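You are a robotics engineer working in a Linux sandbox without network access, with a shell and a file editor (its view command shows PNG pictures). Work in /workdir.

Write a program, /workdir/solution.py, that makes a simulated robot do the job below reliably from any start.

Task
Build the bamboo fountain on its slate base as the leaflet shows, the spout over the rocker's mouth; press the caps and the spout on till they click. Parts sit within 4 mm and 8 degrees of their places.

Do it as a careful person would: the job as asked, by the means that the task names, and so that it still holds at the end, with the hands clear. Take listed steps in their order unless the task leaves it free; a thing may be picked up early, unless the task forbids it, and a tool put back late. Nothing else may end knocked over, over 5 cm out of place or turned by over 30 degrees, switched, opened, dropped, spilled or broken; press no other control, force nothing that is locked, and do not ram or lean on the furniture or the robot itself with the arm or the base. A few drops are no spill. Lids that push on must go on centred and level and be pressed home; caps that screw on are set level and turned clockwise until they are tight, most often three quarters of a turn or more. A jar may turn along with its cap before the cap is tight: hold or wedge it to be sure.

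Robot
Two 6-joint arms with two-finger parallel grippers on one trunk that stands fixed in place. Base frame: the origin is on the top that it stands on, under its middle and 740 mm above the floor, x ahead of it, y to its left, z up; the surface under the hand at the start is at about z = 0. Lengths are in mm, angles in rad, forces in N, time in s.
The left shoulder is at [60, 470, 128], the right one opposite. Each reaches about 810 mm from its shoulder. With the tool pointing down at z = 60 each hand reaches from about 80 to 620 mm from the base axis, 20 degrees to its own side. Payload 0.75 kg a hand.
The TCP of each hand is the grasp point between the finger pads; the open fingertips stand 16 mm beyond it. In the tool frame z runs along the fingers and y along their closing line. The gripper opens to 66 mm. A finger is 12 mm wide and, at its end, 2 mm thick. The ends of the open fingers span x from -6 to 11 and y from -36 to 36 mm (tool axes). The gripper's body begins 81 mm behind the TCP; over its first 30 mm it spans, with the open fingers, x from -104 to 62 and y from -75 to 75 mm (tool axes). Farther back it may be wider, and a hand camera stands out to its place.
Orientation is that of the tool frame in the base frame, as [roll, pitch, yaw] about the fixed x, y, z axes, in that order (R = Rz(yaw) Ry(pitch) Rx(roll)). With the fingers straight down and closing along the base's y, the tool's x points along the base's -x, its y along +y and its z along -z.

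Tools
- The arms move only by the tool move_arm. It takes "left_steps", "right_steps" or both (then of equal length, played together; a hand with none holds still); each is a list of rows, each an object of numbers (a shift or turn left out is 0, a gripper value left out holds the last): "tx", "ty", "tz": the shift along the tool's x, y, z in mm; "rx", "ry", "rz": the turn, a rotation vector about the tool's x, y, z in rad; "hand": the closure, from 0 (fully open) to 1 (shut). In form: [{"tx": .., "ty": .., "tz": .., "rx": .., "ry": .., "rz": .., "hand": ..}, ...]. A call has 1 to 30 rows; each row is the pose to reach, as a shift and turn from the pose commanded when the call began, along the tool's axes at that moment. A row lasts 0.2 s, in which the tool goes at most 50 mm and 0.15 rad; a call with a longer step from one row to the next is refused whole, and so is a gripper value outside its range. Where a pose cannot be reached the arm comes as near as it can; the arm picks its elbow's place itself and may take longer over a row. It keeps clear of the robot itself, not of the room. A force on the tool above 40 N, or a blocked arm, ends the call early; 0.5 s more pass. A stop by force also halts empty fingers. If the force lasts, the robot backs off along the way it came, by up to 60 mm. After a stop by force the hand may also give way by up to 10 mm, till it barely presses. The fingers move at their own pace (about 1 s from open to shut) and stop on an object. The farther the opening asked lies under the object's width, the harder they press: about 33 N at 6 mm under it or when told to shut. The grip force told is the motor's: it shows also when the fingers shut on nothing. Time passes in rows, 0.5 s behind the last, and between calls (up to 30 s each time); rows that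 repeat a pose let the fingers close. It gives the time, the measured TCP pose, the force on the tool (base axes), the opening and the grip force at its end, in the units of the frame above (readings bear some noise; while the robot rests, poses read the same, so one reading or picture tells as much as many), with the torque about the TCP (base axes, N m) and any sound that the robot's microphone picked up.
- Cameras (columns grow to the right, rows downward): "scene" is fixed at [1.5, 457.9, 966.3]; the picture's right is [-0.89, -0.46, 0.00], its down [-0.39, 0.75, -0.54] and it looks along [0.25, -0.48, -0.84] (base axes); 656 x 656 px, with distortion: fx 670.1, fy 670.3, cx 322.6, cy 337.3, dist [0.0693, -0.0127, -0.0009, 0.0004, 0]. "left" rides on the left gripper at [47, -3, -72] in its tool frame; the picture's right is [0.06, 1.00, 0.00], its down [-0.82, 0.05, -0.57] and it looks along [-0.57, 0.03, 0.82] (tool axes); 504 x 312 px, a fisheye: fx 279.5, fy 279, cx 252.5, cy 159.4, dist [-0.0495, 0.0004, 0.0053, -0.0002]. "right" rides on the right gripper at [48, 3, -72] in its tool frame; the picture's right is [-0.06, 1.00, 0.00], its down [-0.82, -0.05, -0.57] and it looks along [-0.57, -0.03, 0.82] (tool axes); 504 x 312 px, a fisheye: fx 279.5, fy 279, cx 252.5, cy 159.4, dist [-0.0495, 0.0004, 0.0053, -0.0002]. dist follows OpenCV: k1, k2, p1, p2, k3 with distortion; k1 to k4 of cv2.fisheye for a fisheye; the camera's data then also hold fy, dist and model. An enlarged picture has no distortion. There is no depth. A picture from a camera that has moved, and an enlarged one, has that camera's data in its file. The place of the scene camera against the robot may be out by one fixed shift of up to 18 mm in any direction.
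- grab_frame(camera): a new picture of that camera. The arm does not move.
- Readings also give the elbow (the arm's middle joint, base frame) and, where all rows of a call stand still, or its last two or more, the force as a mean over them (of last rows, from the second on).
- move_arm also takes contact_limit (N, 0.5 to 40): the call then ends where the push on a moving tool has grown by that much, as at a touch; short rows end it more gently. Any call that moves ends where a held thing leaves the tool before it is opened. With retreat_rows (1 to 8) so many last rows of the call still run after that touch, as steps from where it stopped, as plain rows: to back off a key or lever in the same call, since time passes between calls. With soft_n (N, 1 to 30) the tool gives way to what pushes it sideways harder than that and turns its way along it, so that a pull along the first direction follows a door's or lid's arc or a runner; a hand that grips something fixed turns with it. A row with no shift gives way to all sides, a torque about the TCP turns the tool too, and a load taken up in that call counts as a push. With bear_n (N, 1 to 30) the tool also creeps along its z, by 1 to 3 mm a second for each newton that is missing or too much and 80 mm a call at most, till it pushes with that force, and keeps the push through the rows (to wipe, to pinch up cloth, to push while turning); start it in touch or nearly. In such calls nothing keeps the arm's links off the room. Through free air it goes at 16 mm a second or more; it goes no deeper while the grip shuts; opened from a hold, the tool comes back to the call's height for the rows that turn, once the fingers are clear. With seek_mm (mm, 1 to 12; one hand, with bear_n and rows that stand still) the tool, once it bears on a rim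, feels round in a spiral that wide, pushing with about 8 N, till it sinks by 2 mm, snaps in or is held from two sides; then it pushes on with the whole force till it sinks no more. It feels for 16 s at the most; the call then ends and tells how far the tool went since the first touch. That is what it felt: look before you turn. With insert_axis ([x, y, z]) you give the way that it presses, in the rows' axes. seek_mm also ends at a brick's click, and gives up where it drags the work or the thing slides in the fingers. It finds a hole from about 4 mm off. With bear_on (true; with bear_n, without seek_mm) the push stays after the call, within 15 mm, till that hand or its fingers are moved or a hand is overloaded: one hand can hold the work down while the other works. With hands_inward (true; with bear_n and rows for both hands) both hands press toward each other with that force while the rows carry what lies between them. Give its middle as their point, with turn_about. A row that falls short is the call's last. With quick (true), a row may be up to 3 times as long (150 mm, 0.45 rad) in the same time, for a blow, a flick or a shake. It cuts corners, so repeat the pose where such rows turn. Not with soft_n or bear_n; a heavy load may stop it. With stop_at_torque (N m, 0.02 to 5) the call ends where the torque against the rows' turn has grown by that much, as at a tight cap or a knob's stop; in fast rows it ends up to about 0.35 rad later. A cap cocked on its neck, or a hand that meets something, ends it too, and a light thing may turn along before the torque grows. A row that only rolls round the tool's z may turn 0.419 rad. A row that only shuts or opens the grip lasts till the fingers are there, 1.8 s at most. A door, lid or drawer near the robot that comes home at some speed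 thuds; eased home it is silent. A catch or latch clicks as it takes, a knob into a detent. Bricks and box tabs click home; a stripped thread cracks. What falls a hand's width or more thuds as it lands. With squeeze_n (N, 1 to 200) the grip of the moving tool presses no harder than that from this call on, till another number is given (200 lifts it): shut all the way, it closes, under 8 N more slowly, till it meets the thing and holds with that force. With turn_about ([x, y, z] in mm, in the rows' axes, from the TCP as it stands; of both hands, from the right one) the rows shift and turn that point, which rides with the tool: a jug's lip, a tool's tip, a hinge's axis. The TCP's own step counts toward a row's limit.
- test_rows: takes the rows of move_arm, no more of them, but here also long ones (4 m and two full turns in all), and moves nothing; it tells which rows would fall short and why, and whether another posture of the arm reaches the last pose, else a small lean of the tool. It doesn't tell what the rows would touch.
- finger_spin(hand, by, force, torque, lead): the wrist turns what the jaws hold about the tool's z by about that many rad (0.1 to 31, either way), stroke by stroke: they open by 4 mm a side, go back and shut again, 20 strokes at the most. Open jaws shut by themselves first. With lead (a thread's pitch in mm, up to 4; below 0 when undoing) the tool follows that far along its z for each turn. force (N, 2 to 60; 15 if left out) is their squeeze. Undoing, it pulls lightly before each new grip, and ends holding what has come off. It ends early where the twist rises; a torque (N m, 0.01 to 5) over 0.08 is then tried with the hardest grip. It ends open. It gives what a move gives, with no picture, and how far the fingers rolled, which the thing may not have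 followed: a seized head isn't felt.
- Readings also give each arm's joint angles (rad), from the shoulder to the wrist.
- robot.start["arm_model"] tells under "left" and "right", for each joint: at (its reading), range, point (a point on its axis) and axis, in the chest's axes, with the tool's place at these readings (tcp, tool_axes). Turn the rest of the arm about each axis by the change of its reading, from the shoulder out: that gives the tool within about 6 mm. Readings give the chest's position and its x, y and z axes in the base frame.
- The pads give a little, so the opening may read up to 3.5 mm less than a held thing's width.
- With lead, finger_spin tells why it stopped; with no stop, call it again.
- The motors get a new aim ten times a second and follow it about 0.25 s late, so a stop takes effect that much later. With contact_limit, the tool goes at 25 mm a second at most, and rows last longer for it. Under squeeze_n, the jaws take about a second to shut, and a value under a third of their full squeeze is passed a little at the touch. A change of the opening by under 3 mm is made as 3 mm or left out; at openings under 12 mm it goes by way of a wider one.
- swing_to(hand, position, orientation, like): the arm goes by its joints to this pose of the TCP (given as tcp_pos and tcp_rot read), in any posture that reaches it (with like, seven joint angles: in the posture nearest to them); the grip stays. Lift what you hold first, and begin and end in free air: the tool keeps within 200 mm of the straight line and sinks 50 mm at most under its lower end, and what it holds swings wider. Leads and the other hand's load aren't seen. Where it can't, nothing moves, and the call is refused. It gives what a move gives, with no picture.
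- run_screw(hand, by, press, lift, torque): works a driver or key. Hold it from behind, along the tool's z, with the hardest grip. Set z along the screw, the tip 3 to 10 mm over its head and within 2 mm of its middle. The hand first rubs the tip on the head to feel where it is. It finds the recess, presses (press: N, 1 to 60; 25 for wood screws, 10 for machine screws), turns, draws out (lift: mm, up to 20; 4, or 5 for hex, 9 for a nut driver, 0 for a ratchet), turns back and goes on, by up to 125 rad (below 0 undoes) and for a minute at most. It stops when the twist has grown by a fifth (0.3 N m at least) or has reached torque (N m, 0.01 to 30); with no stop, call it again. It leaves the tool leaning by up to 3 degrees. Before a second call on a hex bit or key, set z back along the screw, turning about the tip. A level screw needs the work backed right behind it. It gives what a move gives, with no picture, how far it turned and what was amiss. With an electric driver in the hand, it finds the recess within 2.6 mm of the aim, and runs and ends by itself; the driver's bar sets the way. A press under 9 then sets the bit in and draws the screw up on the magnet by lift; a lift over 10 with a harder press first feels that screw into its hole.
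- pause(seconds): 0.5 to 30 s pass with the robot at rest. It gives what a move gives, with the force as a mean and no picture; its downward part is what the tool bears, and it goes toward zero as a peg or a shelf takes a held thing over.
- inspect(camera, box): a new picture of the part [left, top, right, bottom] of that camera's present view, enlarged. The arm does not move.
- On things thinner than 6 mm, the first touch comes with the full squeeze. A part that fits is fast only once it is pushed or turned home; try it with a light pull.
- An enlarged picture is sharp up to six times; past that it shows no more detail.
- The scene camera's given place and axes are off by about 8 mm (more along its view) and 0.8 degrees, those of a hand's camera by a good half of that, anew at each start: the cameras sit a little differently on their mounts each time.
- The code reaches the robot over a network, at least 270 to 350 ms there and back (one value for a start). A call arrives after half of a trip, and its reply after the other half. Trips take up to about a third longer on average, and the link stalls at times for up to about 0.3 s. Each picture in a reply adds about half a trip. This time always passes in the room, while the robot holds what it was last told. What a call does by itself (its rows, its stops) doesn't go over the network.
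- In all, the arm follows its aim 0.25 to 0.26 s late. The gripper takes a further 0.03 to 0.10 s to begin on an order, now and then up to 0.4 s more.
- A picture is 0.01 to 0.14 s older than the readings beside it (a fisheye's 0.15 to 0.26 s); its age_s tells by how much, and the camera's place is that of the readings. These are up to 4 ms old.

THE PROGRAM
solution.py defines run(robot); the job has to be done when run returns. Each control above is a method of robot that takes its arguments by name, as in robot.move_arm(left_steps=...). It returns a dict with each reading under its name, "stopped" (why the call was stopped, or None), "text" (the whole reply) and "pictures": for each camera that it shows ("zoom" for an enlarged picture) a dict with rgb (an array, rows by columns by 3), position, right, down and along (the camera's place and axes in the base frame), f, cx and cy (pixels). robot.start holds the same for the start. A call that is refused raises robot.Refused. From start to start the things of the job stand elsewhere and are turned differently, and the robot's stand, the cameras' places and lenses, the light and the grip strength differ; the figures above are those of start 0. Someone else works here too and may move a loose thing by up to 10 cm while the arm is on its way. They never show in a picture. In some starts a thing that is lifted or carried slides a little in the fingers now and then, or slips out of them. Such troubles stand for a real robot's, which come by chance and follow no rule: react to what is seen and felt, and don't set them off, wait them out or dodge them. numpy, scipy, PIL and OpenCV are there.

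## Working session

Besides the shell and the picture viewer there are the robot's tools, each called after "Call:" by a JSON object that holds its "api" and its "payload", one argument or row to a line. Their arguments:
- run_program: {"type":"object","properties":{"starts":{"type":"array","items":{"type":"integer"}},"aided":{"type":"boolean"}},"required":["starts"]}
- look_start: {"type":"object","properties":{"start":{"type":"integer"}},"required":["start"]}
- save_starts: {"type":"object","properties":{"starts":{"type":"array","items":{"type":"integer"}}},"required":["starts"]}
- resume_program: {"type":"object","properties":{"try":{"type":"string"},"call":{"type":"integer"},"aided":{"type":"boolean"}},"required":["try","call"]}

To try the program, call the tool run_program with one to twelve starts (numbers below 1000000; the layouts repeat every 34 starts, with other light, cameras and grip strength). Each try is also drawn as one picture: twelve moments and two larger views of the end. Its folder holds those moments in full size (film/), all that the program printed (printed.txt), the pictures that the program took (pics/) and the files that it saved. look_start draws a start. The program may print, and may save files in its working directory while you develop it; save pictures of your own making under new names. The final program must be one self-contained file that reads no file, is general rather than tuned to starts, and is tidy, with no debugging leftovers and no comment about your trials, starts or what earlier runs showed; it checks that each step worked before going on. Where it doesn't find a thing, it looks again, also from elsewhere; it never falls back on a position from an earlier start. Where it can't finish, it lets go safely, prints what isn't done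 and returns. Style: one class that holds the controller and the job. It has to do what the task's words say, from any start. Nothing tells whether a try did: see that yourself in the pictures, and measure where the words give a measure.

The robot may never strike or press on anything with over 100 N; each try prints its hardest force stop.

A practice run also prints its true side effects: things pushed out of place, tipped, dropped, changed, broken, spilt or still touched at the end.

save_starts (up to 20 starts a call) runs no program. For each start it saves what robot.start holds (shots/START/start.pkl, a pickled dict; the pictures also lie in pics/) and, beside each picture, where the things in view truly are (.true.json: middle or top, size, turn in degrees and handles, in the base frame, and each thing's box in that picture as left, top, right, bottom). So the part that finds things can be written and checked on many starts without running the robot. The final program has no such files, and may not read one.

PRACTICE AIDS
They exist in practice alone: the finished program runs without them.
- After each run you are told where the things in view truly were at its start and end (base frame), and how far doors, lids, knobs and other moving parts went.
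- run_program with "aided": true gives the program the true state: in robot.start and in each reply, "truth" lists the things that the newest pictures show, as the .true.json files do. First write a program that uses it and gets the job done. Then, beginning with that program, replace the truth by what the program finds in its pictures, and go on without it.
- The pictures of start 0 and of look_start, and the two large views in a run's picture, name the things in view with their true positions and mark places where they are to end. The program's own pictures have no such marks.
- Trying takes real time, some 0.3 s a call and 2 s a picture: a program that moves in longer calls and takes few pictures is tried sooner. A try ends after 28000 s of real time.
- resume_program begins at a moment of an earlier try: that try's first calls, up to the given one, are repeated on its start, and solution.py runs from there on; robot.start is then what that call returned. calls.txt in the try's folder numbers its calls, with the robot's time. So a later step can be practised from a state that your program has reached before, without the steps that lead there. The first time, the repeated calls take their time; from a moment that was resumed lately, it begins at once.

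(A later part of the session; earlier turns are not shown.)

View /workdir/tmp/a.png

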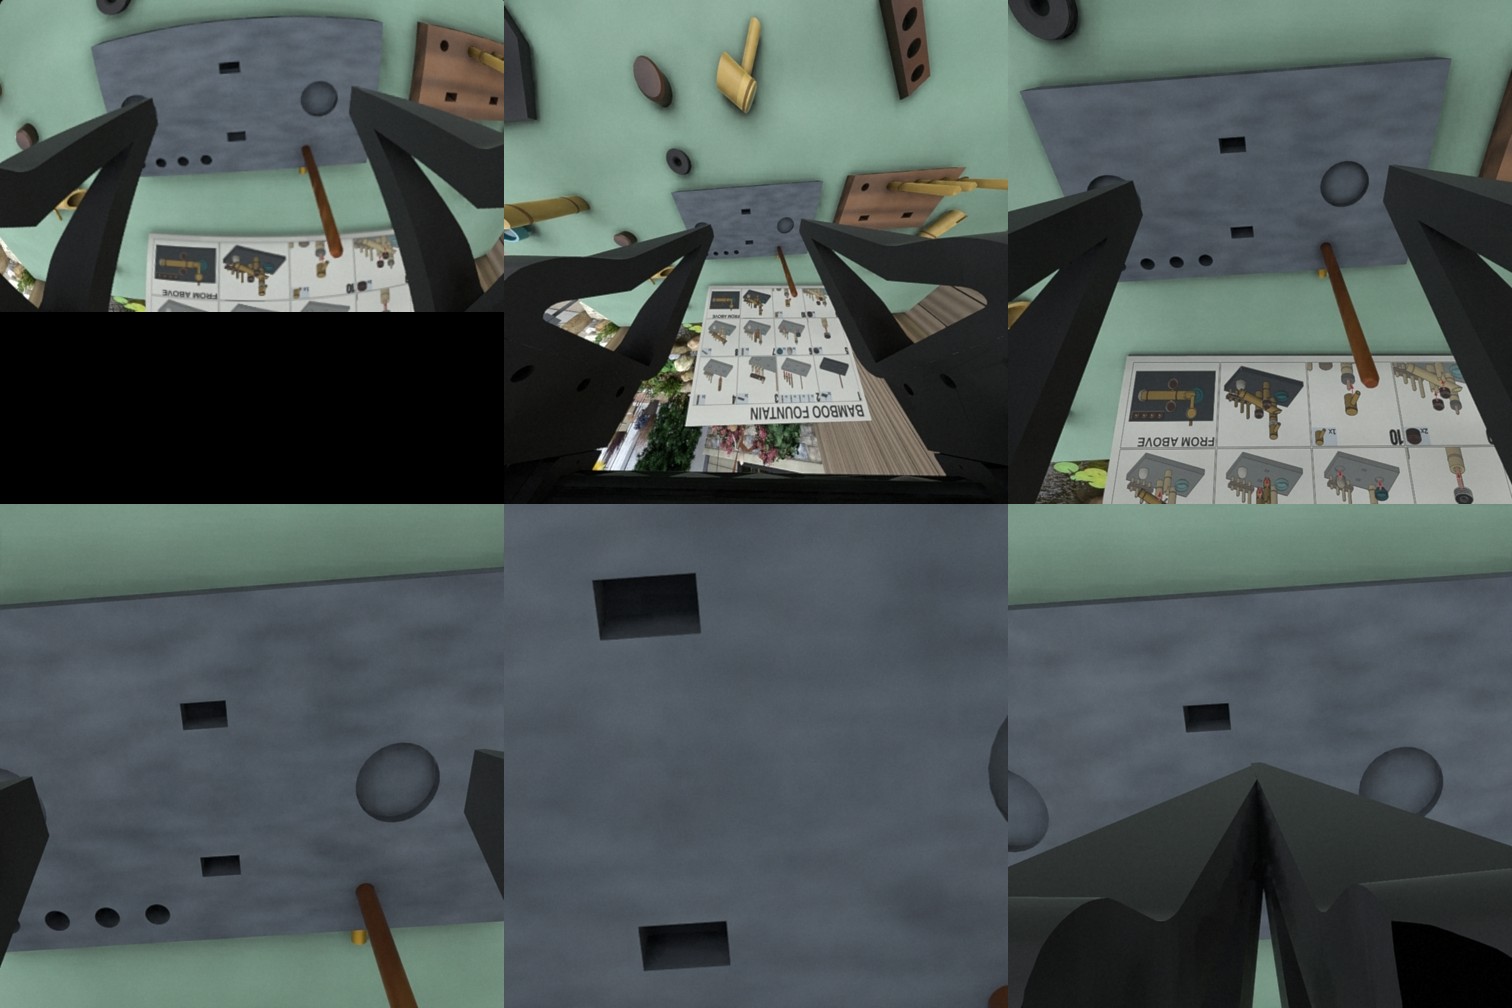

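```bash
cd /workdir; mkdir -p src dev; cat > src/a_kin.py <<'E'
import itertools
from types import SimpleNamespace as Bag

import cv2
import numpy as np
from scipy.optimize import least_squares

# ---------------------------------------------------------------- rigid motions

X, Y, Z = np.eye(3)


def unit(v):
    return np.asarray(v, float) / max(np.linalg.norm(v), 1e-12)


def rot(vector):
    """Rotation matrix of a rotation vector."""
    return cv2.Rodrigues(np.asarray(vector, float))[0]


def rotvec(R):
    """Rotation vector of a rotation matrix."""
    s = 0.5 * np.array([R[2, 1] - R[1, 2], R[0, 2] - R[2, 0], R[1, 0] - R[0, 1]])
    sine, cosine = np.linalg.norm(s), (R[0, 0] + R[1, 1] + R[2, 2] - 1) / 2
    if cosine < -0.99:
        return cv2.Rodrigues(np.ascontiguousarray(R[:3, :3]))[0].ravel()
    return s if sine < 1e-9 else s * np.arctan2(sine, cosine) / sine


def pose(p=(0, 0, 0), R=None):
    T = np.eye(4)
    T[:3, 3] = p
    if R is not None:
        T[:3, :3] = R
    return T


def inv(T):
    return pose(-T[:3, :3].T @ T[:3, 3], T[:3, :3].T)


def apply(T, points):
    return np.asarray(points, float) @ T[:3, :3].T + T[:3, 3]


def twist(v):
    """Pose of a shift v[:3] and a turn v[3:]."""
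    return pose(v[:3], rot(v[3:]))


def untwist(T):
    return np.concatenate([T[:3, 3], rotvec(T)])


def raised(T, height):
    return pose(height * Z) @ T


def wrap(angle):
    return (angle + np.pi) % (2 * np.pi) - np.pi


def angle_between(a, b):
    return np.arccos(np.clip(unit(a) @ unit(b), -1, 1))


def leaning(heading, lean):
    """Tool axes for fingers that point down, swung by lean toward the heading."""
    return rot(heading * Z) @ rot((np.pi - lean) * Y)


# ---------------------------------------------------------------- arm kinematics

UPPER_ARM, UPPER_BEND = np.hypot(60, 300), np.arctan2(60, 300)
FOREARM, HAND = 300.0, 199.7
JOINT_LOW = np.array([-3.054, -1.815, 0.035, -3.054, -1.832, -3.054])
JOINT_HIGH = np.array([3.054, 1.221, 3.106, 3.054, 2.199, 3.054])
FLANGE = np.array([[0.0, 0, 1], [0, 1, 0], [-1, 0, 0]])


def chain(shoulder, q):
    """Tool pose, elbow, wrist and the six joint axes at the joint angles q."""
    base = rot(q[0] * Z)
    elbow = shoulder + UPPER_ARM * base @ [np.sin(q[1] + UPPER_BEND), 0, np.cos(q[1] + UPPER_BEND)]
    fore = base @ rot((q[1] + q[2] - np.pi / 2) * Y) @ rot(q[3] * X)
    wrist = elbow + FOREARM * fore[:, 0]
    hand = fore @ rot(q[4] * Y) @ rot(q[5] * X)
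    axes = np.array([Z, base[:, 1], base[:, 1], fore[:, 0], fore[:, 1], hand[:, 0]])
    return pose(wrist + HAND * hand[:, 0], hand @ FLANGE), elbow, wrist, axes


def forward(shoulder, q):
    return chain(shoulder, q)[0]


def jacobian(shoulder, q):
    T, elbow, wrist, axes = chain(shoulder, q)
    pivots = np.array([shoulder, shoulder, elbow, wrist, wrist, wrist])
    return np.vstack([np.cross(axes, T[:3, 3] - pivots).T, axes.T])


def backward(shoulder, T):
    """Joint angles (elbow up, wrist bent forward) for a tool pose, or None out of reach."""
    w = T[:3, 3] - HAND * T[:3, 2] - shoulder
    reach = np.linalg.norm(w)
    bend = (reach ** 2 - UPPER_ARM ** 2 - FOREARM ** 2) / (2 * UPPER_ARM * FOREARM)
    if abs(bend) >= 1:
        return None
    bend = np.arccos(bend)
    inner = np.arctan2(FOREARM * np.sin(bend), UPPER_ARM + FOREARM * np.cos(bend))
    q0 = np.arctan2(w[1], w[0])
    q1 = np.arctan2(np.hypot(w[0], w[1]), w[2]) - inner - UPPER_BEND
    q2 = bend + UPPER_BEND
    M = (rot(q0 * Z) @ rot((q1 + q2 - np.pi / 2) * Y)).T @ T[:3, :3] @ FLANGE.T
    return np.array([q0, q1, q2, np.arctan2(M[1, 0], -M[2, 0]),
                     np.arccos(np.clip(M[0, 0], -1, 1)), np.arctan2(M[0, 1], M[0, 2])])
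E
cat > dev/exp1.py <<'E'
import pickle
SG={'left':np.array([-1,1,1,-1,1,-1.]),'right':np.ones(6)}
def rpy(r): return rot(r[2]*Z)@rot(r[1]*Y)@rot(r[0]*X)
def run(robot):
    s=robot.start
    sh={h:np.array(s['arm_model'][h]['point'][1])+[0,0,128] for h in SG}
    rq=lambda r,h: np.delete(r[h+'_joint angles'],2)*SG[h]
    cmd={}
    log=[]
    b=[t for t in s['truth'] if t['name']=='slate base'][0]['centre']; b=np.array([b[0]-7,b[1],20.])
    park={h:pose(sh[h]+[250,0,200],leaning(0,0)) for h in SG}
    for h in SG:
        robot.move_arm(**{h+'_steps':[dict(tz=-30),dict(tz=-60)]})
        r=robot.swing_to(hand=h,position=list(park[h][:3,3]),orientation=[np.pi,0,np.pi])
        cmd[h]=backward(sh[h],park[h]); print(cmd[h]-rq(r,h))
    def go(h,q,hand=0):
        q0=cmd[h]; n=1
        while True:
            Ts=[forward(sh[h],q0+(q-q0)*i/n) for i in range(n+1)]
            d=np.array([untwist(inv(a)@c) for a,c in zip(Ts,Ts[1:])])
            if np.linalg.norm(d[:,:3],axis=1).max()<45 and np.linalg.norm(d[:,3:],axis=1).max()<.14: break
            n+=1
        for k in range(0,n,30):
            rows=[dict(zip(('tx','ty','tz','rx','ry','rz'),map(float,untwist(inv(Ts[k])@T))),hand=hand) for T in Ts[k+1:k+31]]
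            r=robot.move_arm(**{h+'_steps':rows})
        if r['stopped']: print('STOP',r['stopped'])
        cmd[h]=q
        return robot.pause(seconds=.5)
    rng=np.random.default_rng(int(abs(s['pictures']['scene']['position'][0])))
    c=s['pictures']['scene']; Rc=np.array([c['right'],c['down'],c['along']])
    for t in s['truth']:
        p=Rc@(np.array(t['centre'])-c['position']); xy=p[:2]/p[2]; xy=xy*(1+c['dist'][0]*(xy@xy)); u=xy*c['f']+[c['cx'],c['cy']]
        w=max(55,.65*max(t['size'])*c['f']/p[2]); u=np.clip(u,w,656-w)
        log.append(dict(kind='scene',t=t,pic=robot.inspect(camera='scene',box=[int(v) for v in (*(u-w),*(u+w))])['pictures']['zoom']))
    for h in SG:
        for hand in (1,.8,.55,.3,0):
            r=robot.move_arm(**{h+'_steps':[dict(hand=hand)]*2})
            log.append(dict(kind='fingers',h=h,r=r,hand=hand,pic=robot.inspect(camera=h,box=[96,0,408,312])['pictures']['zoom'],raw=robot.grab_frame(camera=h)['pictures'][h]))
        n=0
        while n<22:
            aim=b+rng.uniform(-40,40,3)*[1,1,0]
            d=aim-sh[h]; hd=np.arctan2(d[1],d[0])
            R=rot(rng.normal(0,.3,3)*[1,1,0])@leaning(hd+rng.uniform(-1.6,1.6),rng.uniform(-.4,.5))
            cam=aim-R@[-.57,0,.82]*rng.uniform(270,450)
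            T=pose(cam-R@[47,0,-72],R)
            q=backward(sh[h],T)
            if q is None or T[2,3]<205 or T[0,3]>430 or (T[0,3]<200 and abs(T[1,3])<250) or q[2]<.5 or q[2]>2.3 or q[4]<.3 or q[4]>2.1 or abs(q[5])>2.8 or abs(q[3])>1.5: continue
            w=chain(sh[h],q)[2]
            if w[0]<180: continue
            if min(forward(sh[h],cmd[h]+(q-cmd[h])*t)[2,3] for t in np.linspace(0,1,10))<200: continue
            n+=1
            for k in range(1 if n%11 else 12):
                if k: q=q+rng.normal(0,.006,6)
                r=go(h,q)
                log.append(dict(kind='view',h=h,cmd=q,r=r,k=k,pic=robot.inspect(camera=h,box=[96,0,408,312])['pictures']['zoom'],raw=robot.grab_frame(camera=h)['pictures'][h] if n<6 else None))
        go(h,backward(sh[h],park[h]))
    pickle.dump(dict(log=log,start=s,b=b),open('log.pkl','wb'))
E
cat src/a_kin.py dev/exp1.py > solution.py
```

```text
(no output)
```

Call:
{"api": "run_program", "payload": {
  "starts": [0,5,15],
  "aided": true
}}

```text
start 0: the program ran to its end; ended at 385 s after 328 calls; force stops 0; side effects: none; picture: runs/004_start0/film.png
truly, at the start (base frame, mm): catch bowl middle [314.0, -642.0, 15.0], turned 52.0 degrees; knocking stone middle [656.0, -410.0, 18.0], turned 152.0 degrees; forked post middle [509.0, 248.0, 14.0], turned 151.0 degrees; forked post middle [395.0, 312.0, 14.0], turned -121.0 degrees; bamboo rocker middle [470.0, -446.0, 15.0], turned -91.0 degrees; bamboo column middle [279.0, -469.0, 50.0], turned -143.0 degrees; corded collar middle [226.0, -233.0, 7.0], turned 105.0 degrees; short cane middle [155.0, 319.0, 33.0], turned 85.0 degrees; medium cane middle [285.0, 193.0, 48.0], turned -90.0 degrees; long cane middle [285.0, 147.0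, 57.0], turned -90.0 degrees; longest cane middle [285.0, 239.0, 66.0], turned -90.0 degrees; fence rail middle [127.0, 92.0, 6.0], turned 42.0 degrees; post cap middle [362.0, -422.0, 11.0], turned 83.0 degrees; post cap middle [143.0, -229.0, 11.0], turned 39.0 degrees; bamboo spout middle [138.0, -108.0, 12.0], turned 146.0 degrees; slate base middle [357.0, -120.0, 80.0], turned -90.0 degrees
truly, at the end (base frame, mm): catch bowl middle [314.0, -642.0, 15.0], turned 52.0 degrees; knocking stone middle [656.0, -410.0, 18.0], turned 152.0 degrees; forked post middle [509.0, 248.0, 14.0], turned 151.0 degrees; forked post middle [395.0, 312.0, 14.0], turned -121.0 degrees; bamboo rocker middle [470.0, -446.0, 15.0], turned -91.0 degrees; bamboo column middle [279.0, -469.0, 50.0], turned -143.0 degrees; corded collar middle [226.0, -233.0, 7.0], turned 105.0 degrees; short cane middle [155.0, 319.0, 33.0], turned 85.0 degrees; medium cane middle [285.0, 193.0, 48.0], turned -90.0 degrees; long cane middle [285.0, 147.0, 57.0], turned -90.0 degrees; longest cane middle [285.0, 239.0, 66.0], turned -90.0 degrees; fence rail middle [127.0, 92.0, 6.0], turned 42.0 degrees; post cap middle [362.0, -422.0, 11.0], turned 83.0 degrees; post cap middle [143.0, -229.0, 11.0], turned 39.0 degrees; bamboo spout middle [138.0, -108.0, 12.0], turned 146.0 degrees; bamboo holder middle [320.0, 170.0, 11.0], turned -90.0 degrees
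[ 0.002      -0.0168417  -0.0010044  -0.002       0.00143875  0.        ]
[-0.009      -0.0188417   0.0039956   0.005      -0.00556125 -0.007     ]

start 5: the program ran to its end; ended at 387 s after 328 calls; force stops 0; side effects: none; picture: runs/004_start5/film.png
truly, at the start (base frame, mm): catch bowl middle [356.0, -143.0, 15.0], turned 7.0 degrees; knocking stone middle [58.0, -302.0, 18.0], turned 133.0 degrees; forked post middle [482.0, 110.0, 14.0], turned -157.0 degrees; forked post middle [424.0, 530.0, 14.0], turned 72.0 degrees; bamboo rocker middle [487.0, -200.0, 15.0], turned -108.0 degrees; bamboo column middle [58.0, -216.0, 50.0], turned -69.0 degrees; corded collar middle [150.0, 88.0, 7.0], turned -57.0 degrees; short cane middle [236.0, 148.0, 33.0], turned 156.0 degrees; medium cane middle [310.0, 355.0, 48.0], turned -74.0 degrees; long cane middle [322.0, 310.0, 57.0], turned -74.0 degrees; longest cane middle [297.0, 399.0, 66.0], turned -74.0 degrees; fence rail middle [111.0, 344.0, 6.0], turned 178.0 degrees; post cap middle [349.0, -237.0, 11.0], turned 160.0 degrees; post cap middle [389.0, -402.0, 11.0], turned -114.0 degrees; bamboo spout middle [474.0, 279.0, 12.0], turned -99.0 degrees; slate base middle [357.0, 80.0, 80.0], turned -90.0 degrees
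truly, at the end (base frame, mm): catch bowl middle [356.0, -143.0, 15.0], turned 7.0 degrees; knocking stone middle [58.0, -302.0, 18.0], turned 133.0 degrees; forked post middle [482.0, 110.0, 14.0], turned -157.0 degrees; forked post middle [424.0, 530.0, 14.0], turned 72.0 degrees; bamboo rocker middle [487.0, -200.0, 15.0], turned -108.0 degrees; bamboo column middle [58.0, -216.0, 50.0], turned -69.0 degrees; corded collar middle [150.0, 88.0, 7.0], turned -57.0 degrees; short cane middle [236.0, 148.0, 33.0], turned 156.0 degrees; medium cane middle [310.0, 355.0, 48.0], turned -74.0 degrees; long cane middle [322.0, 310.0, 57.0], turned -74.0 degrees; longest cane middle [297.0, 399.0, 66.0], turned -74.0 degrees; fence rail middle [111.0, 344.0, 6.0], turned 178.0 degrees; post cap middle [349.0, -237.0, 11.0], turned 160.0 degrees; post cap middle [389.0, -402.0, 11.0], turned -114.0 degrees; bamboo spout middle [474.0, 279.0, 12.0], turned -99.0 degrees; bamboo holder middle [350.0, 342.0, 11.0], turned -74.0 degrees
[ 0.009      -0.0188417   0.0029956  -0.002      -0.00356125  0.005     ]
[-0.005      -0.0198417   0.0059956   0.         -0.00656125 -0.003     ]

start 15: the program ran to its end; ended at 370 s after 328 calls; force stops 0; side effects: none; picture: runs/004_start15/film.png
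truly, at the start (base frame, mm): catch bowl middle [442.0, -92.0, 15.0], turned -79.0 degrees; knocking stone middle [199.0, -411.0, 18.0], turned -51.0 degrees; forked post middle [103.0, 180.0, 14.0], turned -52.0 degrees; forked post middle [273.0, 482.0, 52.0], turned -130.0 degrees; bamboo rocker middle [379.0, -246.0, 15.0], turned 95.0 degrees; bamboo column middle [58.0, -313.0, 50.0], turned -48.0 degrees; corded collar middle [425.0, -401.0, 7.0], turned -25.0 degrees; short cane middle [466.0, 307.0, 33.0], turned -143.0 degrees; medium cane middle [211.0, 340.0, 48.0], turned -88.0 degrees; long cane middle [212.0, 294.0, 57.0], turned -88.0 degrees; longest cane middle [209.0, 386.0, 66.0], turned -88.0 degrees; fence rail middle [358.0, 399.0, 6.0], turned -103.0 degrees; post cap middle [300.0, -385.0, 11.0], turned -97.0 degrees; post cap middle [214.0, -162.0, 11.0], turned -101.0 degrees; bamboo spout middle [374.0, 239.0, 12.0], turned -139.0 degrees; slate base middle [307.0, 30.0, 80.0], turned -90.0 degrees
truly, at the end (base frame, mm): catch bowl middle [442.0, -92.0, 15.0], turned -79.0 degrees; knocking stone middle [199.0, -411.0, 18.0], turned -51.0 degrees; forked post middle [103.0, 180.0, 14.0], turned -52.0 degrees; forked post middle [273.0, 482.0, 52.0], turned -130.0 degrees; bamboo rocker middle [379.0, -246.0, 15.0], turned 95.0 degrees; bamboo column middle [58.0, -313.0, 50.0], turned -48.0 degrees; corded collar middle [425.0, -401.0, 7.0], turned -25.0 degrees; short cane middle [466.0, 307.0, 33.0], turned -143.0 degrees; medium cane middle [211.0, 340.0, 48.0], turned -88.0 degrees; long cane middle [212.0, 294.0, 57.0], turned -88.0 degrees; longest cane middle [209.0, 386.0, 66.0], turned -88.0 degrees; fence rail middle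 [358.0, 399.0, 6.0], turned -103.0 degrees; post cap middle [300.0, -385.0, 11.0], turned -97.0 degrees; post cap middle [214.0, -162.0, 11.0], turned -101.0 degrees; bamboo spout middle [374.0, 239.0, 12.0], turned -139.0 degrees; bamboo holder middle [247.0, 318.0, 11.0], turned -88.0 degrees
[ 0.005      -0.0188417   0.0039956   0.         -0.00156125  0.002     ]
[-0.009      -0.0188417   0.0029956   0.003       0.00143875 -0.007     ]
```

```bash
cd /workdir; ls runs; df -h . | tail -1
```

```text
001_start0
003_start0
004_start0
004_start15
004_start5
/dev/vda        252G  1.9G   80G   3% /
```

```bash
cd /workdir; cat > dev/util.py <<'E'
import cv2, numpy as np, pickle, glob, sys
def sheet(ims,cols,path='/workdir/tmp/a.png',size=None,gain=1.0):
    ims=[cv2.resize(i,(size,int(size*i.shape[0]/i.shape[1])),interpolation=cv2.INTER_AREA) if size else i for i in ims]
    H=max(i.shape[0] for i in ims);W=max(i.shape[1] for i in ims)
    ims=[cv2.copyMakeBorder(i,0,H-i.shape[0],0,W-i.shape[1],0) for i in ims]
    while len(ims)%cols: ims.append(ims[0]*0)
    o=np.vstack([np.hstack(ims[i:i+cols]) for i in range(0,len(ims),cols)])
    cv2.imwrite(path,np.clip(o[:,:,::-1]*gain,0,255).astype(np.uint8))
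np.set_printoptions(precision=3,suppress=True,linewidth=170)
E
python3 - <<'E'
import sys; sys.path.insert(0,'dev')
from util import *
L=pickle.load(open('runs/004_start5/log.pkl','rb'))['log']
sheet([l['pic']['rgb'] for l in L if l['kind']=='fingers'][:4]+[l['pic']['rgb'] for l in L if l['kind']=='view'][:8],4,size=400,gain=1.3)
E
ls -la --time-style=full-iso runs/004_start*/log.pkl runs/004_start*/pics/000_scene.png
```

```text
-rw-r--r-- 1 agent agent 107481000 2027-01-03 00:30:22.161837563 +0000 runs/004_start0/log.pkl
-rw-r--r-- 1 agent agent    682063 1970-01-01 00:00:00.000000000 +0000 runs/004_start0/pics/000_scene.png
-rw-r--r-- 1 agent agent 107480777 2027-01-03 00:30:18.925837409 +0000 runs/004_start15/log.pkl
-rw-r--r-- 1 agent agent    618269 1970-01-01 00:00:00.000000000 +0000 runs/004_start15/pics/000_scene.png
-rw-r--r-- 1 agent agent 107480649 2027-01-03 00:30:26.733837782 +0000 runs/004_start5/log.pkl
-rw-r--r-- 1 agent agent    534163 1970-01-01 00:00:00.000000000 +0000 runs/004_start5/pics/000_scene.png
```

View /workdir/tmp/a.png

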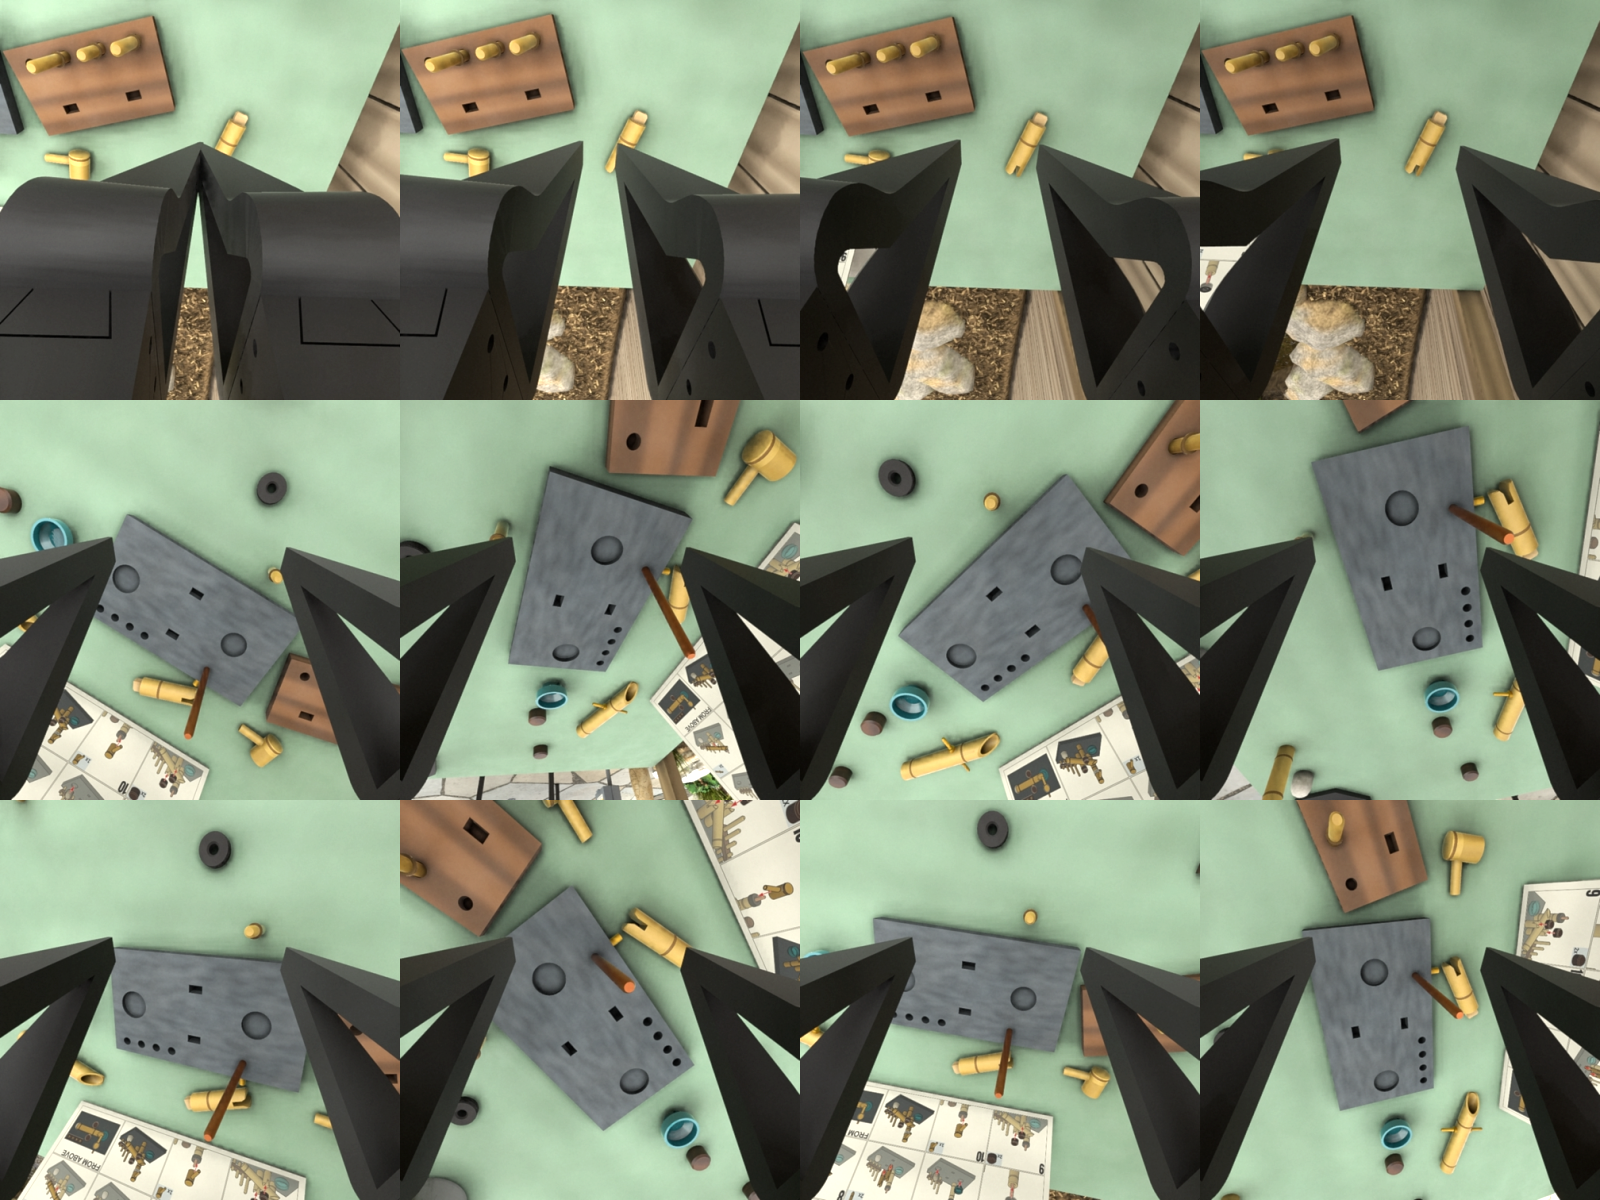

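```bash
cd /workdir; sed -i 's/^from scipy.optimize import least_squares/from scipy.spatial import ConvexHull/' src/a_kin.py; cat > src/b_solid.py <<'E'


# ---------------------------------------------------------------- shapes

def circle(radius, z=0.0, x=0.0, y=0.0, count=40):
    a = np.arange(count) * 2 * np.pi / count
    return np.stack([x + radius * np.cos(a), y + radius * np.sin(a), np.full(count, float(z))], 1)


def oblong(length, width, z, x=0.0, y=0.0):
    return np.array([[x + i * length / 2, y + j * width / 2, z] for i, j in ((1, 1), (-1, 1), (-1, -1), (1, -1))])


def lathe(*profile):
    """Corner points of a convex body of revolution, from its (radius, height) pairs."""
    return np.vstack([circle(r, z) for r, z in profile])


def block(xs, ys, zs):
    return np.array(list(itertools.product(xs, ys, zs)), float)


def cut(points, normal, through):
    """Corner points of what is left of a convex body behind a plane."""
    side = (points - through) @ unit(normal)
    faces = ConvexHull(points).simplices
    a, b = faces.ravel(), np.roll(faces, 1, 1).ravel()
    crossing = side[a] * side[b] < 0
    a, b = a[crossing], b[crossing]
    share = (side[a] / (side[a] - side[b]))[:, None]
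    return np.vstack([points[side <= 0], points[a] + share * (points[b] - points[a])])


def shape(bodies, marks=(), colour=None, spacing=2.0):
    """A union of convex bodies, with sampled edges. A mark is a closed line on a face and its normal."""
    solids, edges = [], []
    for index, points in enumerate(bodies):
        hull = ConvexHull(points)
        normals = hull.equations[:, :3]
        for face, others in enumerate(hull.neighbors):
            for corner, other in enumerate(others):
                cosine = normals[face] @ normals[other]
                if other > face and cosine < 0.99999:
                    a, b = points[np.delete(hull.simplices[face], corner)]
                    edges.append((a, b, normals[face], normals[other], cosine < 0.4, index))
        centre = (points.max(0) + points.min(0)) / 2
        solids.append(Bag(points=points[hull.vertices], planes=np.unique(hull.equations.round(4), axis=0),
                          centre=centre, radius=np.linalg.norm(points - centre, axis=1).max()))
    for line, normal in marks:
        edges += [(a, b, normal, normal, True, -1) for a, b in zip(line, np.roll(line, -1, 0))]
    samples = []
    for a, b, n1, n2, sharp, index in edges:
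        length = np.linalg.norm(b - a)
        count = max(1, round(length / spacing))
        samples += [(a + (b - a) * (k + 0.5) / count, (b - a) / max(length, 1e-9), n1, n2, sharp, index, length / count)
                    for k in range(count)]
    fields = dict(zip(("at", "along", "n1", "n2", "sharp", "owner", "length"), map(np.array, zip(*samples))))
    points = np.vstack([s.points for s in solids])
    centre = (points.max(0) + points.min(0)) / 2
    return Bag(solids=solids, colour=colour, points=points, centre=centre,
               radius=np.linalg.norm(points - centre, axis=1).max(), **fields)


def pierce(solid, eye, rays, grow=0.0):
    """Where each ray from the eye enters a solid, in ray lengths; infinite where it misses."""
    entry = np.full(len(rays), np.inf)
    to_centre = solid.centre - eye
    miss = to_centre @ to_centre - np.maximum(rays @ to_centre, 0) ** 2 / (rays ** 2).sum(1)
    near = np.flatnonzero(miss < (solid.radius + 2 * abs(grow)) ** 2)
    if len(near):
        slope = rays[near] @ solid.planes[:, :3].T + 1e-12
        t = (grow - solid.planes[:, :3] @ eye - solid.planes[:, 3]) / slope
        first, last = np.where(slope < 0, t, -np.inf).max(1), np.where(slope > 0, t, np.inf).min(1)
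        entry[near] = np.where((first < last) & (first > 0), first, np.inf)
    return entry
E
cat > src/d_vision.py <<'E'


# ---------------------------------------------------------------- fitting shapes to pictures

def make_view(picture, camera):
    """An enlarged picture with its camera's pose, in brightness and two colour channels."""
    root = cv2.GaussianBlur(np.sqrt(picture["rgb"].astype(np.float32) + 4), (0, 0), 0.8)
    mix = np.float32([[0.3, 0.45, 0.25], [1.2, -1.2, 0], [0.4, 0.4, -0.8]])
    return Bag(rgb=picture["rgb"], tones=root @ mix.T, f=picture["f"], centre=np.array([picture["cx"], picture["cy"]]),
               size=np.array(picture["rgb"].shape[1::-1]), camera=camera)


def project(view, points):
    """Pixels of points given in the camera's frame."""
    return points[..., :2] / np.maximum(points[..., 2:], 1.0) * view.f + view.centre


def hidden(points, eye, things):
    """Which points lie behind one of the things, each given as (shape, pose, margin)."""
    behind = np.zeros(len(points), bool)
    for form, T, margin in things:
        rays, origin = (points - eye) @ T[:3, :3], apply(inv(T), eye)
        to_centre = form.centre - origin
        miss = to_centre @ to_centre - (rays @ to_centre) ** 2 / (rays ** 2).sum(1)
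        if (miss < (form.radius + margin) ** 2).any():
            for solid in form.solids:
                behind |= pierce(solid, origin, rays, margin) < 1
    return behind


def outline(view, camera, form, T, things=()):
    """The edge samples of a shape that a view shows."""
    M = inv(camera) @ T
    eye = inv(M)[:3, 3]
    rays = form.at - eye
    f1, f2 = -(rays * form.n1).sum(1), -(rays * form.n2).sum(1)
    rim = (f1 > 0) != (f2 > 0)
    slant = np.minimum(f1, f2) / np.linalg.norm(rays, axis=1)
    keep = np.flatnonzero(rim | (form.sharp & (slant > 0.12)))
    local = apply(M, form.at[keep])
    pixels = project(view, local)
    keep = keep[(local[:, 2] > 15) & (pixels > 4).all(1) & (pixels < view.size - 5).all(1)]
    covered, backed = np.zeros((2, len(keep)), bool)
    for index, solid in enumerate(form.solids):
        entry = np.where(form.owner[keep] == index, np.inf, pierce(solid, eye, rays[keep], -0.03))
        covered |= entry < 1
        backed |= np.isfinite(entry)
    whole = (~covered).sum()
    covered |= hidden(apply(T, form.at[keep]), camera[:3, 3], things)
    keep, backed = keep[~covered], backed[~covered]
    at = form.at[keep]
    local = apply(M, at)
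    pixels = project(view, local)
    tangent = (project(view, apply(M, at + 0.1 * form.along[keep])) - pixels) * 10
    scale = np.linalg.norm(tangent, axis=1) + 1e-9
    normal = tangent[:, ::-1] * [1, -1] / scale[:, None]
    outward = project(view, apply(M, at + 0.1 * (form.n1[keep] + form.n2[keep]))) - pixels
    normal[(normal * outward).sum(1) < 0] *= -1
    return Bag(at=at, pixels=pixels, normal=normal, outer=rim[keep] & ~backed, mark=form.owner[keep] < 0,
               span=scale * form.length[keep], zoom=view.f / np.maximum(local[:, 2], 1), index=keep,
               shown=len(keep) / max(whole, 1))


def lookup(image, pixels):
    pixels = pixels.astype(np.float32)
    return cv2.remap(image, pixels[..., 0], pixels[..., 1], cv2.INTER_LINEAR, borderMode=cv2.BORDER_REPLICATE)


def find_edges(view, line, reach, colour):
    """Adds to an outline the picture's edges across each sample: their offsets and strengths."""
    step = max(0.5, reach / 40)
    offsets = np.arange(-reach - 2, reach + 2.01, step)
    across = line.pixels[:, None] + offsets[None, :, None] * line.normal[:, None]
    beside = line.normal[:, None, ::-1] * [1.2, -1.2]
    profile = sum(lookup(view.tones, across + k * beside) for k in (-1, 0, 1)) / 3
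    slope = np.linalg.norm(profile[:, 2:] - profile[:, :-2], axis=2) / (2 * step)
    slope = cv2.GaussianBlur(slope, (5, 1), 0.5 / step)
    left, mid, right = slope[:, :-2], slope[:, 1:-1], slope[:, 2:]
    strength = np.where((mid > left) & (mid >= right) & (mid > 0.11), mid ** 2 / (mid ** 2 + 0.3 ** 2), 0)
    if colour and hasattr(view, "balance"):
        likeness = colour_map(view, colour)
        shift = 2.5 * line.normal[:, None]
        inside, outside = (lookup(likeness, across[:, 2:-2] + k * shift) for k in (-1, 1))
        strength = strength * np.where(line.outer[:, None], (0.15 + 0.85 * inside) * (1 - 0.75 * outside), 0.7)
    place = offsets[2:-2] + step * 0.5 * (left - right) / np.minimum(left - 2 * mid + right, -1e-6)
    best = np.argsort(-strength, axis=1)[:, :4]
    line.strength = np.take_along_axis(strength, best, 1)
    line.offset = np.where(line.strength > 0, np.take_along_axis(place, best, 1), 0)


def fit(pairs, poses, spread, reaches, start=None):
    """Fits parameters so that shapes' edges meet the edges in pictures.

    pairs lists (view, shape, things that may hide it); poses(x) gives a (camera pose, shape pose) for each;
    spread is the prior covariance of x about zero; reaches are the search widths in mm, round by round."""
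    prior = np.linalg.inv(spread)
    x = np.zeros(len(prior)) if start is None else np.array(start, float)
    steps = 1e-3 * np.sqrt(np.diag(spread))

    def relative(values):
        return [inv(camera) @ T for camera, T in poses(values)]

    for reach in reaches:
        lines = [outline(view, camera, form, T, things) for (view, form, things), (camera, T) in zip(pairs, poses(x))]
        undo = [inv(M) for M in relative(x)]
        rates = np.array([[untwist(M @ U) / h for M, U in zip(relative(x + h * e), undo)]
                          for h, e in zip(steps, np.eye(len(x)))])
        for (view, form, _), line in zip(pairs, lines):
            line.match = line.seen = 0.0
            if len(line.at):
                line.reach = np.clip(reach * np.median(line.zoom), 3, 70)
                find_edges(view, line, line.reach, form.colour)
        for width in (0.6, 0.45, 0.35, 0.27, 0.22):
            information, pull = prior.copy(), -prior @ x
            for k, ((view, _, _), line, M) in enumerate(zip(pairs, lines, relative(x))):
                if not len(line.at):
                    continue
                local = apply(M, line.at)
                depth = np.maximum(local[:, 2:], 10)
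                gaps = line.offset - ((project(view, local) - line.pixels) * line.normal).sum(1)[:, None]
                blur = max(width * line.reach, 0.7)
                votes = line.strength * np.exp(-0.5 * (gaps / blur) ** 2)
                total = votes.sum(1)
                line.gap = (votes * gaps).sum(1) / (total + 1e-9)
                trust = total / (total + 0.25) * np.where(line.outer | line.mark, 1, 0.3)
                error = 0.3 ** 2 + (0.15 * line.zoom) ** 2 + (0.25 * blur) ** 2
                line.weight = trust * line.span / np.maximum(12, 8 * line.zoom) / error
                push = np.hstack([line.normal, -(line.normal * local[:, :2]).sum(1)[:, None] / depth]) * view.f / depth
                J = np.hstack([push, np.cross(local, push)]) @ rates[:, k].T
                information += J.T @ (J * line.weight[:, None])
                pull += J.T @ (line.weight * line.gap)
                near = np.abs(gaps) < np.maximum(1.2, 0.6 * line.zoom)[:, None]
                counted = line.span * (line.outer | line.mark)
                line.seen = (counted / line.zoom).sum()
                line.match = counted @ np.minimum((line.strength * near).max(1) / 0.2, 1) / (counted.sum() + 1e-9)
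            x += np.linalg.solve(information, pull)
    return Bag(x=x, spread=np.linalg.inv(information), lines=lines, poses=poses(x), strain=np.sqrt(x @ prior @ x))


def spread_of(*deviations):
    return np.diag(np.hstack(deviations).astype(float) ** 2)
E
cat >> dev/util.py <<'E'
def load(*names):
    g={}
    for n in names:
        for f in sorted(glob.glob(f'/workdir/src/{n}*.py')): exec(compile(open(f).read(),f,'exec'),g)
    return g
def campose(p):
    R=np.array([p['right'],p['down'],p['along']]).T; u,_,v=np.linalg.svd(R); T=np.eye(4); T[:3,:3]=u@v; T[:3,3]=p['position']; return T
def overlay(rgb,lines,s=1):
    im=cv2.resize(rgb,None,fx=s,fy=s,interpolation=cv2.INTER_CUBIC)
    for l in lines:
        for i,p in enumerate(l.pixels):
            ok=hasattr(l,'strength') and ((abs(l.offset[i])<max(1.2,.6*l.zoom[i]))*l.strength[i]).max()>.1
            u=((p+.5)*s).astype(int); im[u[1]:u[1]+1,u[0]:u[0]+1]=(0,255,255) if ok else (255,0,0)
    return im
E
cat > dev/fitbase.py <<'E'
from util import *
globals().update(load('a_','b_','d_'))
import time
P0=dict(L=280,W=160,H=20,cu=39,cs=26,cv=62.5,cr=6.6,pu=5.5,pv=36,pl=18,pw=11,bu=-79,br=19,su=103,sr=21,ru=-66.5,rv=56,rr=5,rt=159)
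def mk(p):
    p=Bag(**p)
    return shape([block((-p.L/2,p.L/2),(-p.W/2,p.W/2),(0,p.H)),lathe((p.rr,p.H-1),(p.rr,p.rt-3),(p.rr-1.7,p.rt))+[p.ru,p.rv,0]],
      [(circle(p.cr,p.H,p.cu+p.cs*i,p.cv),Z) for i in range(4)]+[(oblong(p.pl,p.pw,p.H,p.pu,s*p.pv),Z) for s in (1,-1)]+[(circle(p.br,p.H,p.bu),Z),(circle(p.sr,p.H,p.su),Z)],spacing=2.5)
def coarse(v,form,T):
    g=np.hypot(np.linalg.norm(cv2.Sobel(v.tones,-1,1,0),axis=2),np.linalg.norm(cv2.Sobel(v.tones,-1,0,1),axis=2))/8
    g=cv2.GaussianBlur(np.minimum(g,.4),(0,0),2.5); g-=cv2.GaussianBlur(g,(0,0),8)
    out=[]
    for a in (-.09,-.06,-.03,0,.03,.06,.09):
        C=v.camera@twist([0,0,0,0,0,a]); l=outline(v,C,form,T); P=apply(inv(C)@T,l.at)[::2]; w=(l.span*(l.outer+2*l.mark))[::2]
        for rx in np.arange(-.12,.121,.01):
            for ry in np.arange(-.12,.121,.01):
                R=rot([rx,ry,0]); out.append((lookup(g,project(v,P@R)[None])[0]@w,C@pose(R=R)))
    out.sort(key=lambda t:-t[0]); return out[0][1]
if __name__=='__main__':
    form=mk(P0); res=[];ims=[]
    for s in (0,5,15):
        D=pickle.load(open(f'../runs/004_start{s}/log.pkl','rb'))
        B=pose([*D['b'][:2],0],rot(-np.pi/2*Z))
        for l in D['log']:
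            if l['kind']!='view': continue
            v=make_view(l['pic'],campose(l['pic']))
            C=coarse(v,form,B); t=time.time()
            r=fit([(v,form,())],lambda x:[(C@twist(x),B)],spread_of([15]*3,[.05]*3),(12,8,4,2,2))
            C=r.poses[0][0]
            res.append(dict(s=s,h=l['h'],C=C,read=v.camera,B=B,r=l['r'],cmd=l['cmd'],pic=l['pic'],raw=l['raw'],match=r.lines[0].match,k=l['k'],cov=r.spread))
            if len(res)%11==0: print(s,l['h'],'%.2f %.2fs'%(r.lines[0].match,time.time()-t),C[:3,3]-v.camera[:3,3],np.degrees(rotvec(inv(v.camera)@C)),np.sqrt(np.diag(r.spread))[:3]); ims.append(overlay(v.rgb,r.lines))
    pickle.dump(res,open('../tmp/views.pkl','wb')); sheet(ims[::4],3)
E
cd dev; time python3 fitbase.py
```

```text
0 left 0.95 0.02s [-5.799 -1.829  0.118] [-0.422  2.454  1.998] [0.432 0.59  0.264]
0 left 0.94 0.02s [-6.36  -1.723 -0.285] [-0.43   2.527  1.987] [0.433 0.589 0.274]
0 left 0.94 0.03s [-6.433 -2.794 -0.408] [-1.641  2.22   1.792] [0.471 0.865 0.338]
0 left 0.94 0.03s [-7.116 -2.661 -1.265] [-1.717  2.268  1.864] [0.483 0.925 0.309]
0 right 0.98 0.03s [  3.198   5.465 -10.562] [-1.66   2.24   1.455] [0.975 0.892 0.367]
0 right 0.95 0.03s [  2.825   5.568 -11.19 ] [-1.715  2.212  1.483] [0.911 0.897 0.406]
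0 right 0.83 0.03s [ -3.11    7.561 -13.535] [-2.57   0.826  0.302] [0.295 0.67  0.162]
0 right 0.84 0.03s [ -2.6     7.97  -13.092] [-2.513  0.854  0.315] [0.327 0.742 0.167]
5 left 0.93 0.03s [-1.452 -2.486  5.081] [-0.429  2.214 -0.656] [0.522 0.614 0.257]
5 left 0.95 0.03s [-1.441 -2.734  5.305] [-0.423  2.195 -0.655] [0.536 0.622 0.283]
5 left 0.87 0.02s [-1.317 -1.558  4.128] [-1.982  1.367 -0.996] [0.836 1.158 0.313]
5 left 0.82 0.02s [-1.103 -0.79   3.799] [-2.049  1.269 -1.011] [0.852 1.226 0.341]
5 right 0.99 0.03s [-4.82  10.692 -9.684] [-2.529 -0.003 -1.198] [0.583 0.745 0.337]
5 right 0.98 0.03s [-4.865 10.643 -9.916] [-2.565  0.049 -1.179] [0.594 0.784 0.346]
5 right 0.83 0.03s [ -5.202   9.384 -10.962] [-2.37   1.191  0.392] [0.487 0.715 0.257]
5 right 0.80 0.03s [ -5.079   9.876 -10.296] [-2.373  1.134  0.371] [0.495 0.713 0.225]
15 left 0.87 0.03s [-0.064 -0.902 -3.912] [-0.787 -0.723 -0.118] [0.509 0.426 0.22 ]
15 left 0.87 0.03s [-0.204 -0.878 -3.696] [-0.764 -0.738 -0.107] [0.519 0.432 0.228]
15 left 0.86 0.02s [ 2.811  0.6   -1.569] [ 0.948 -2.391 -0.567] [0.391 0.737 0.21 ]
15 left 0.78 0.03s [ 3.355 -0.203 -0.117] [ 1.195 -2.266 -0.709] [0.42  0.743 0.207]
15 right 0.93 0.02s [ -0.882 -15.388   3.545] [-1.404  2.526  5.314] [0.772 0.666 0.423]
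15 right 0.92 0.02s [ -1.563 -15.498   3.296] [-1.554  2.366  5.39 ] [0.753 0.663 0.43 ]
15 right 0.88 0.03s [  4.175 -18.898  -1.314] [-2.321  2.142  5.057] [0.655 0.795 0.297]
15 right 0.78 0.03s [  1.798 -19.406  -1.143] [-2.039  1.859  4.895] [0.856 0.839 0.294]
real	0m46.209s
user	0m44.607s
sys	0m1.090s
```

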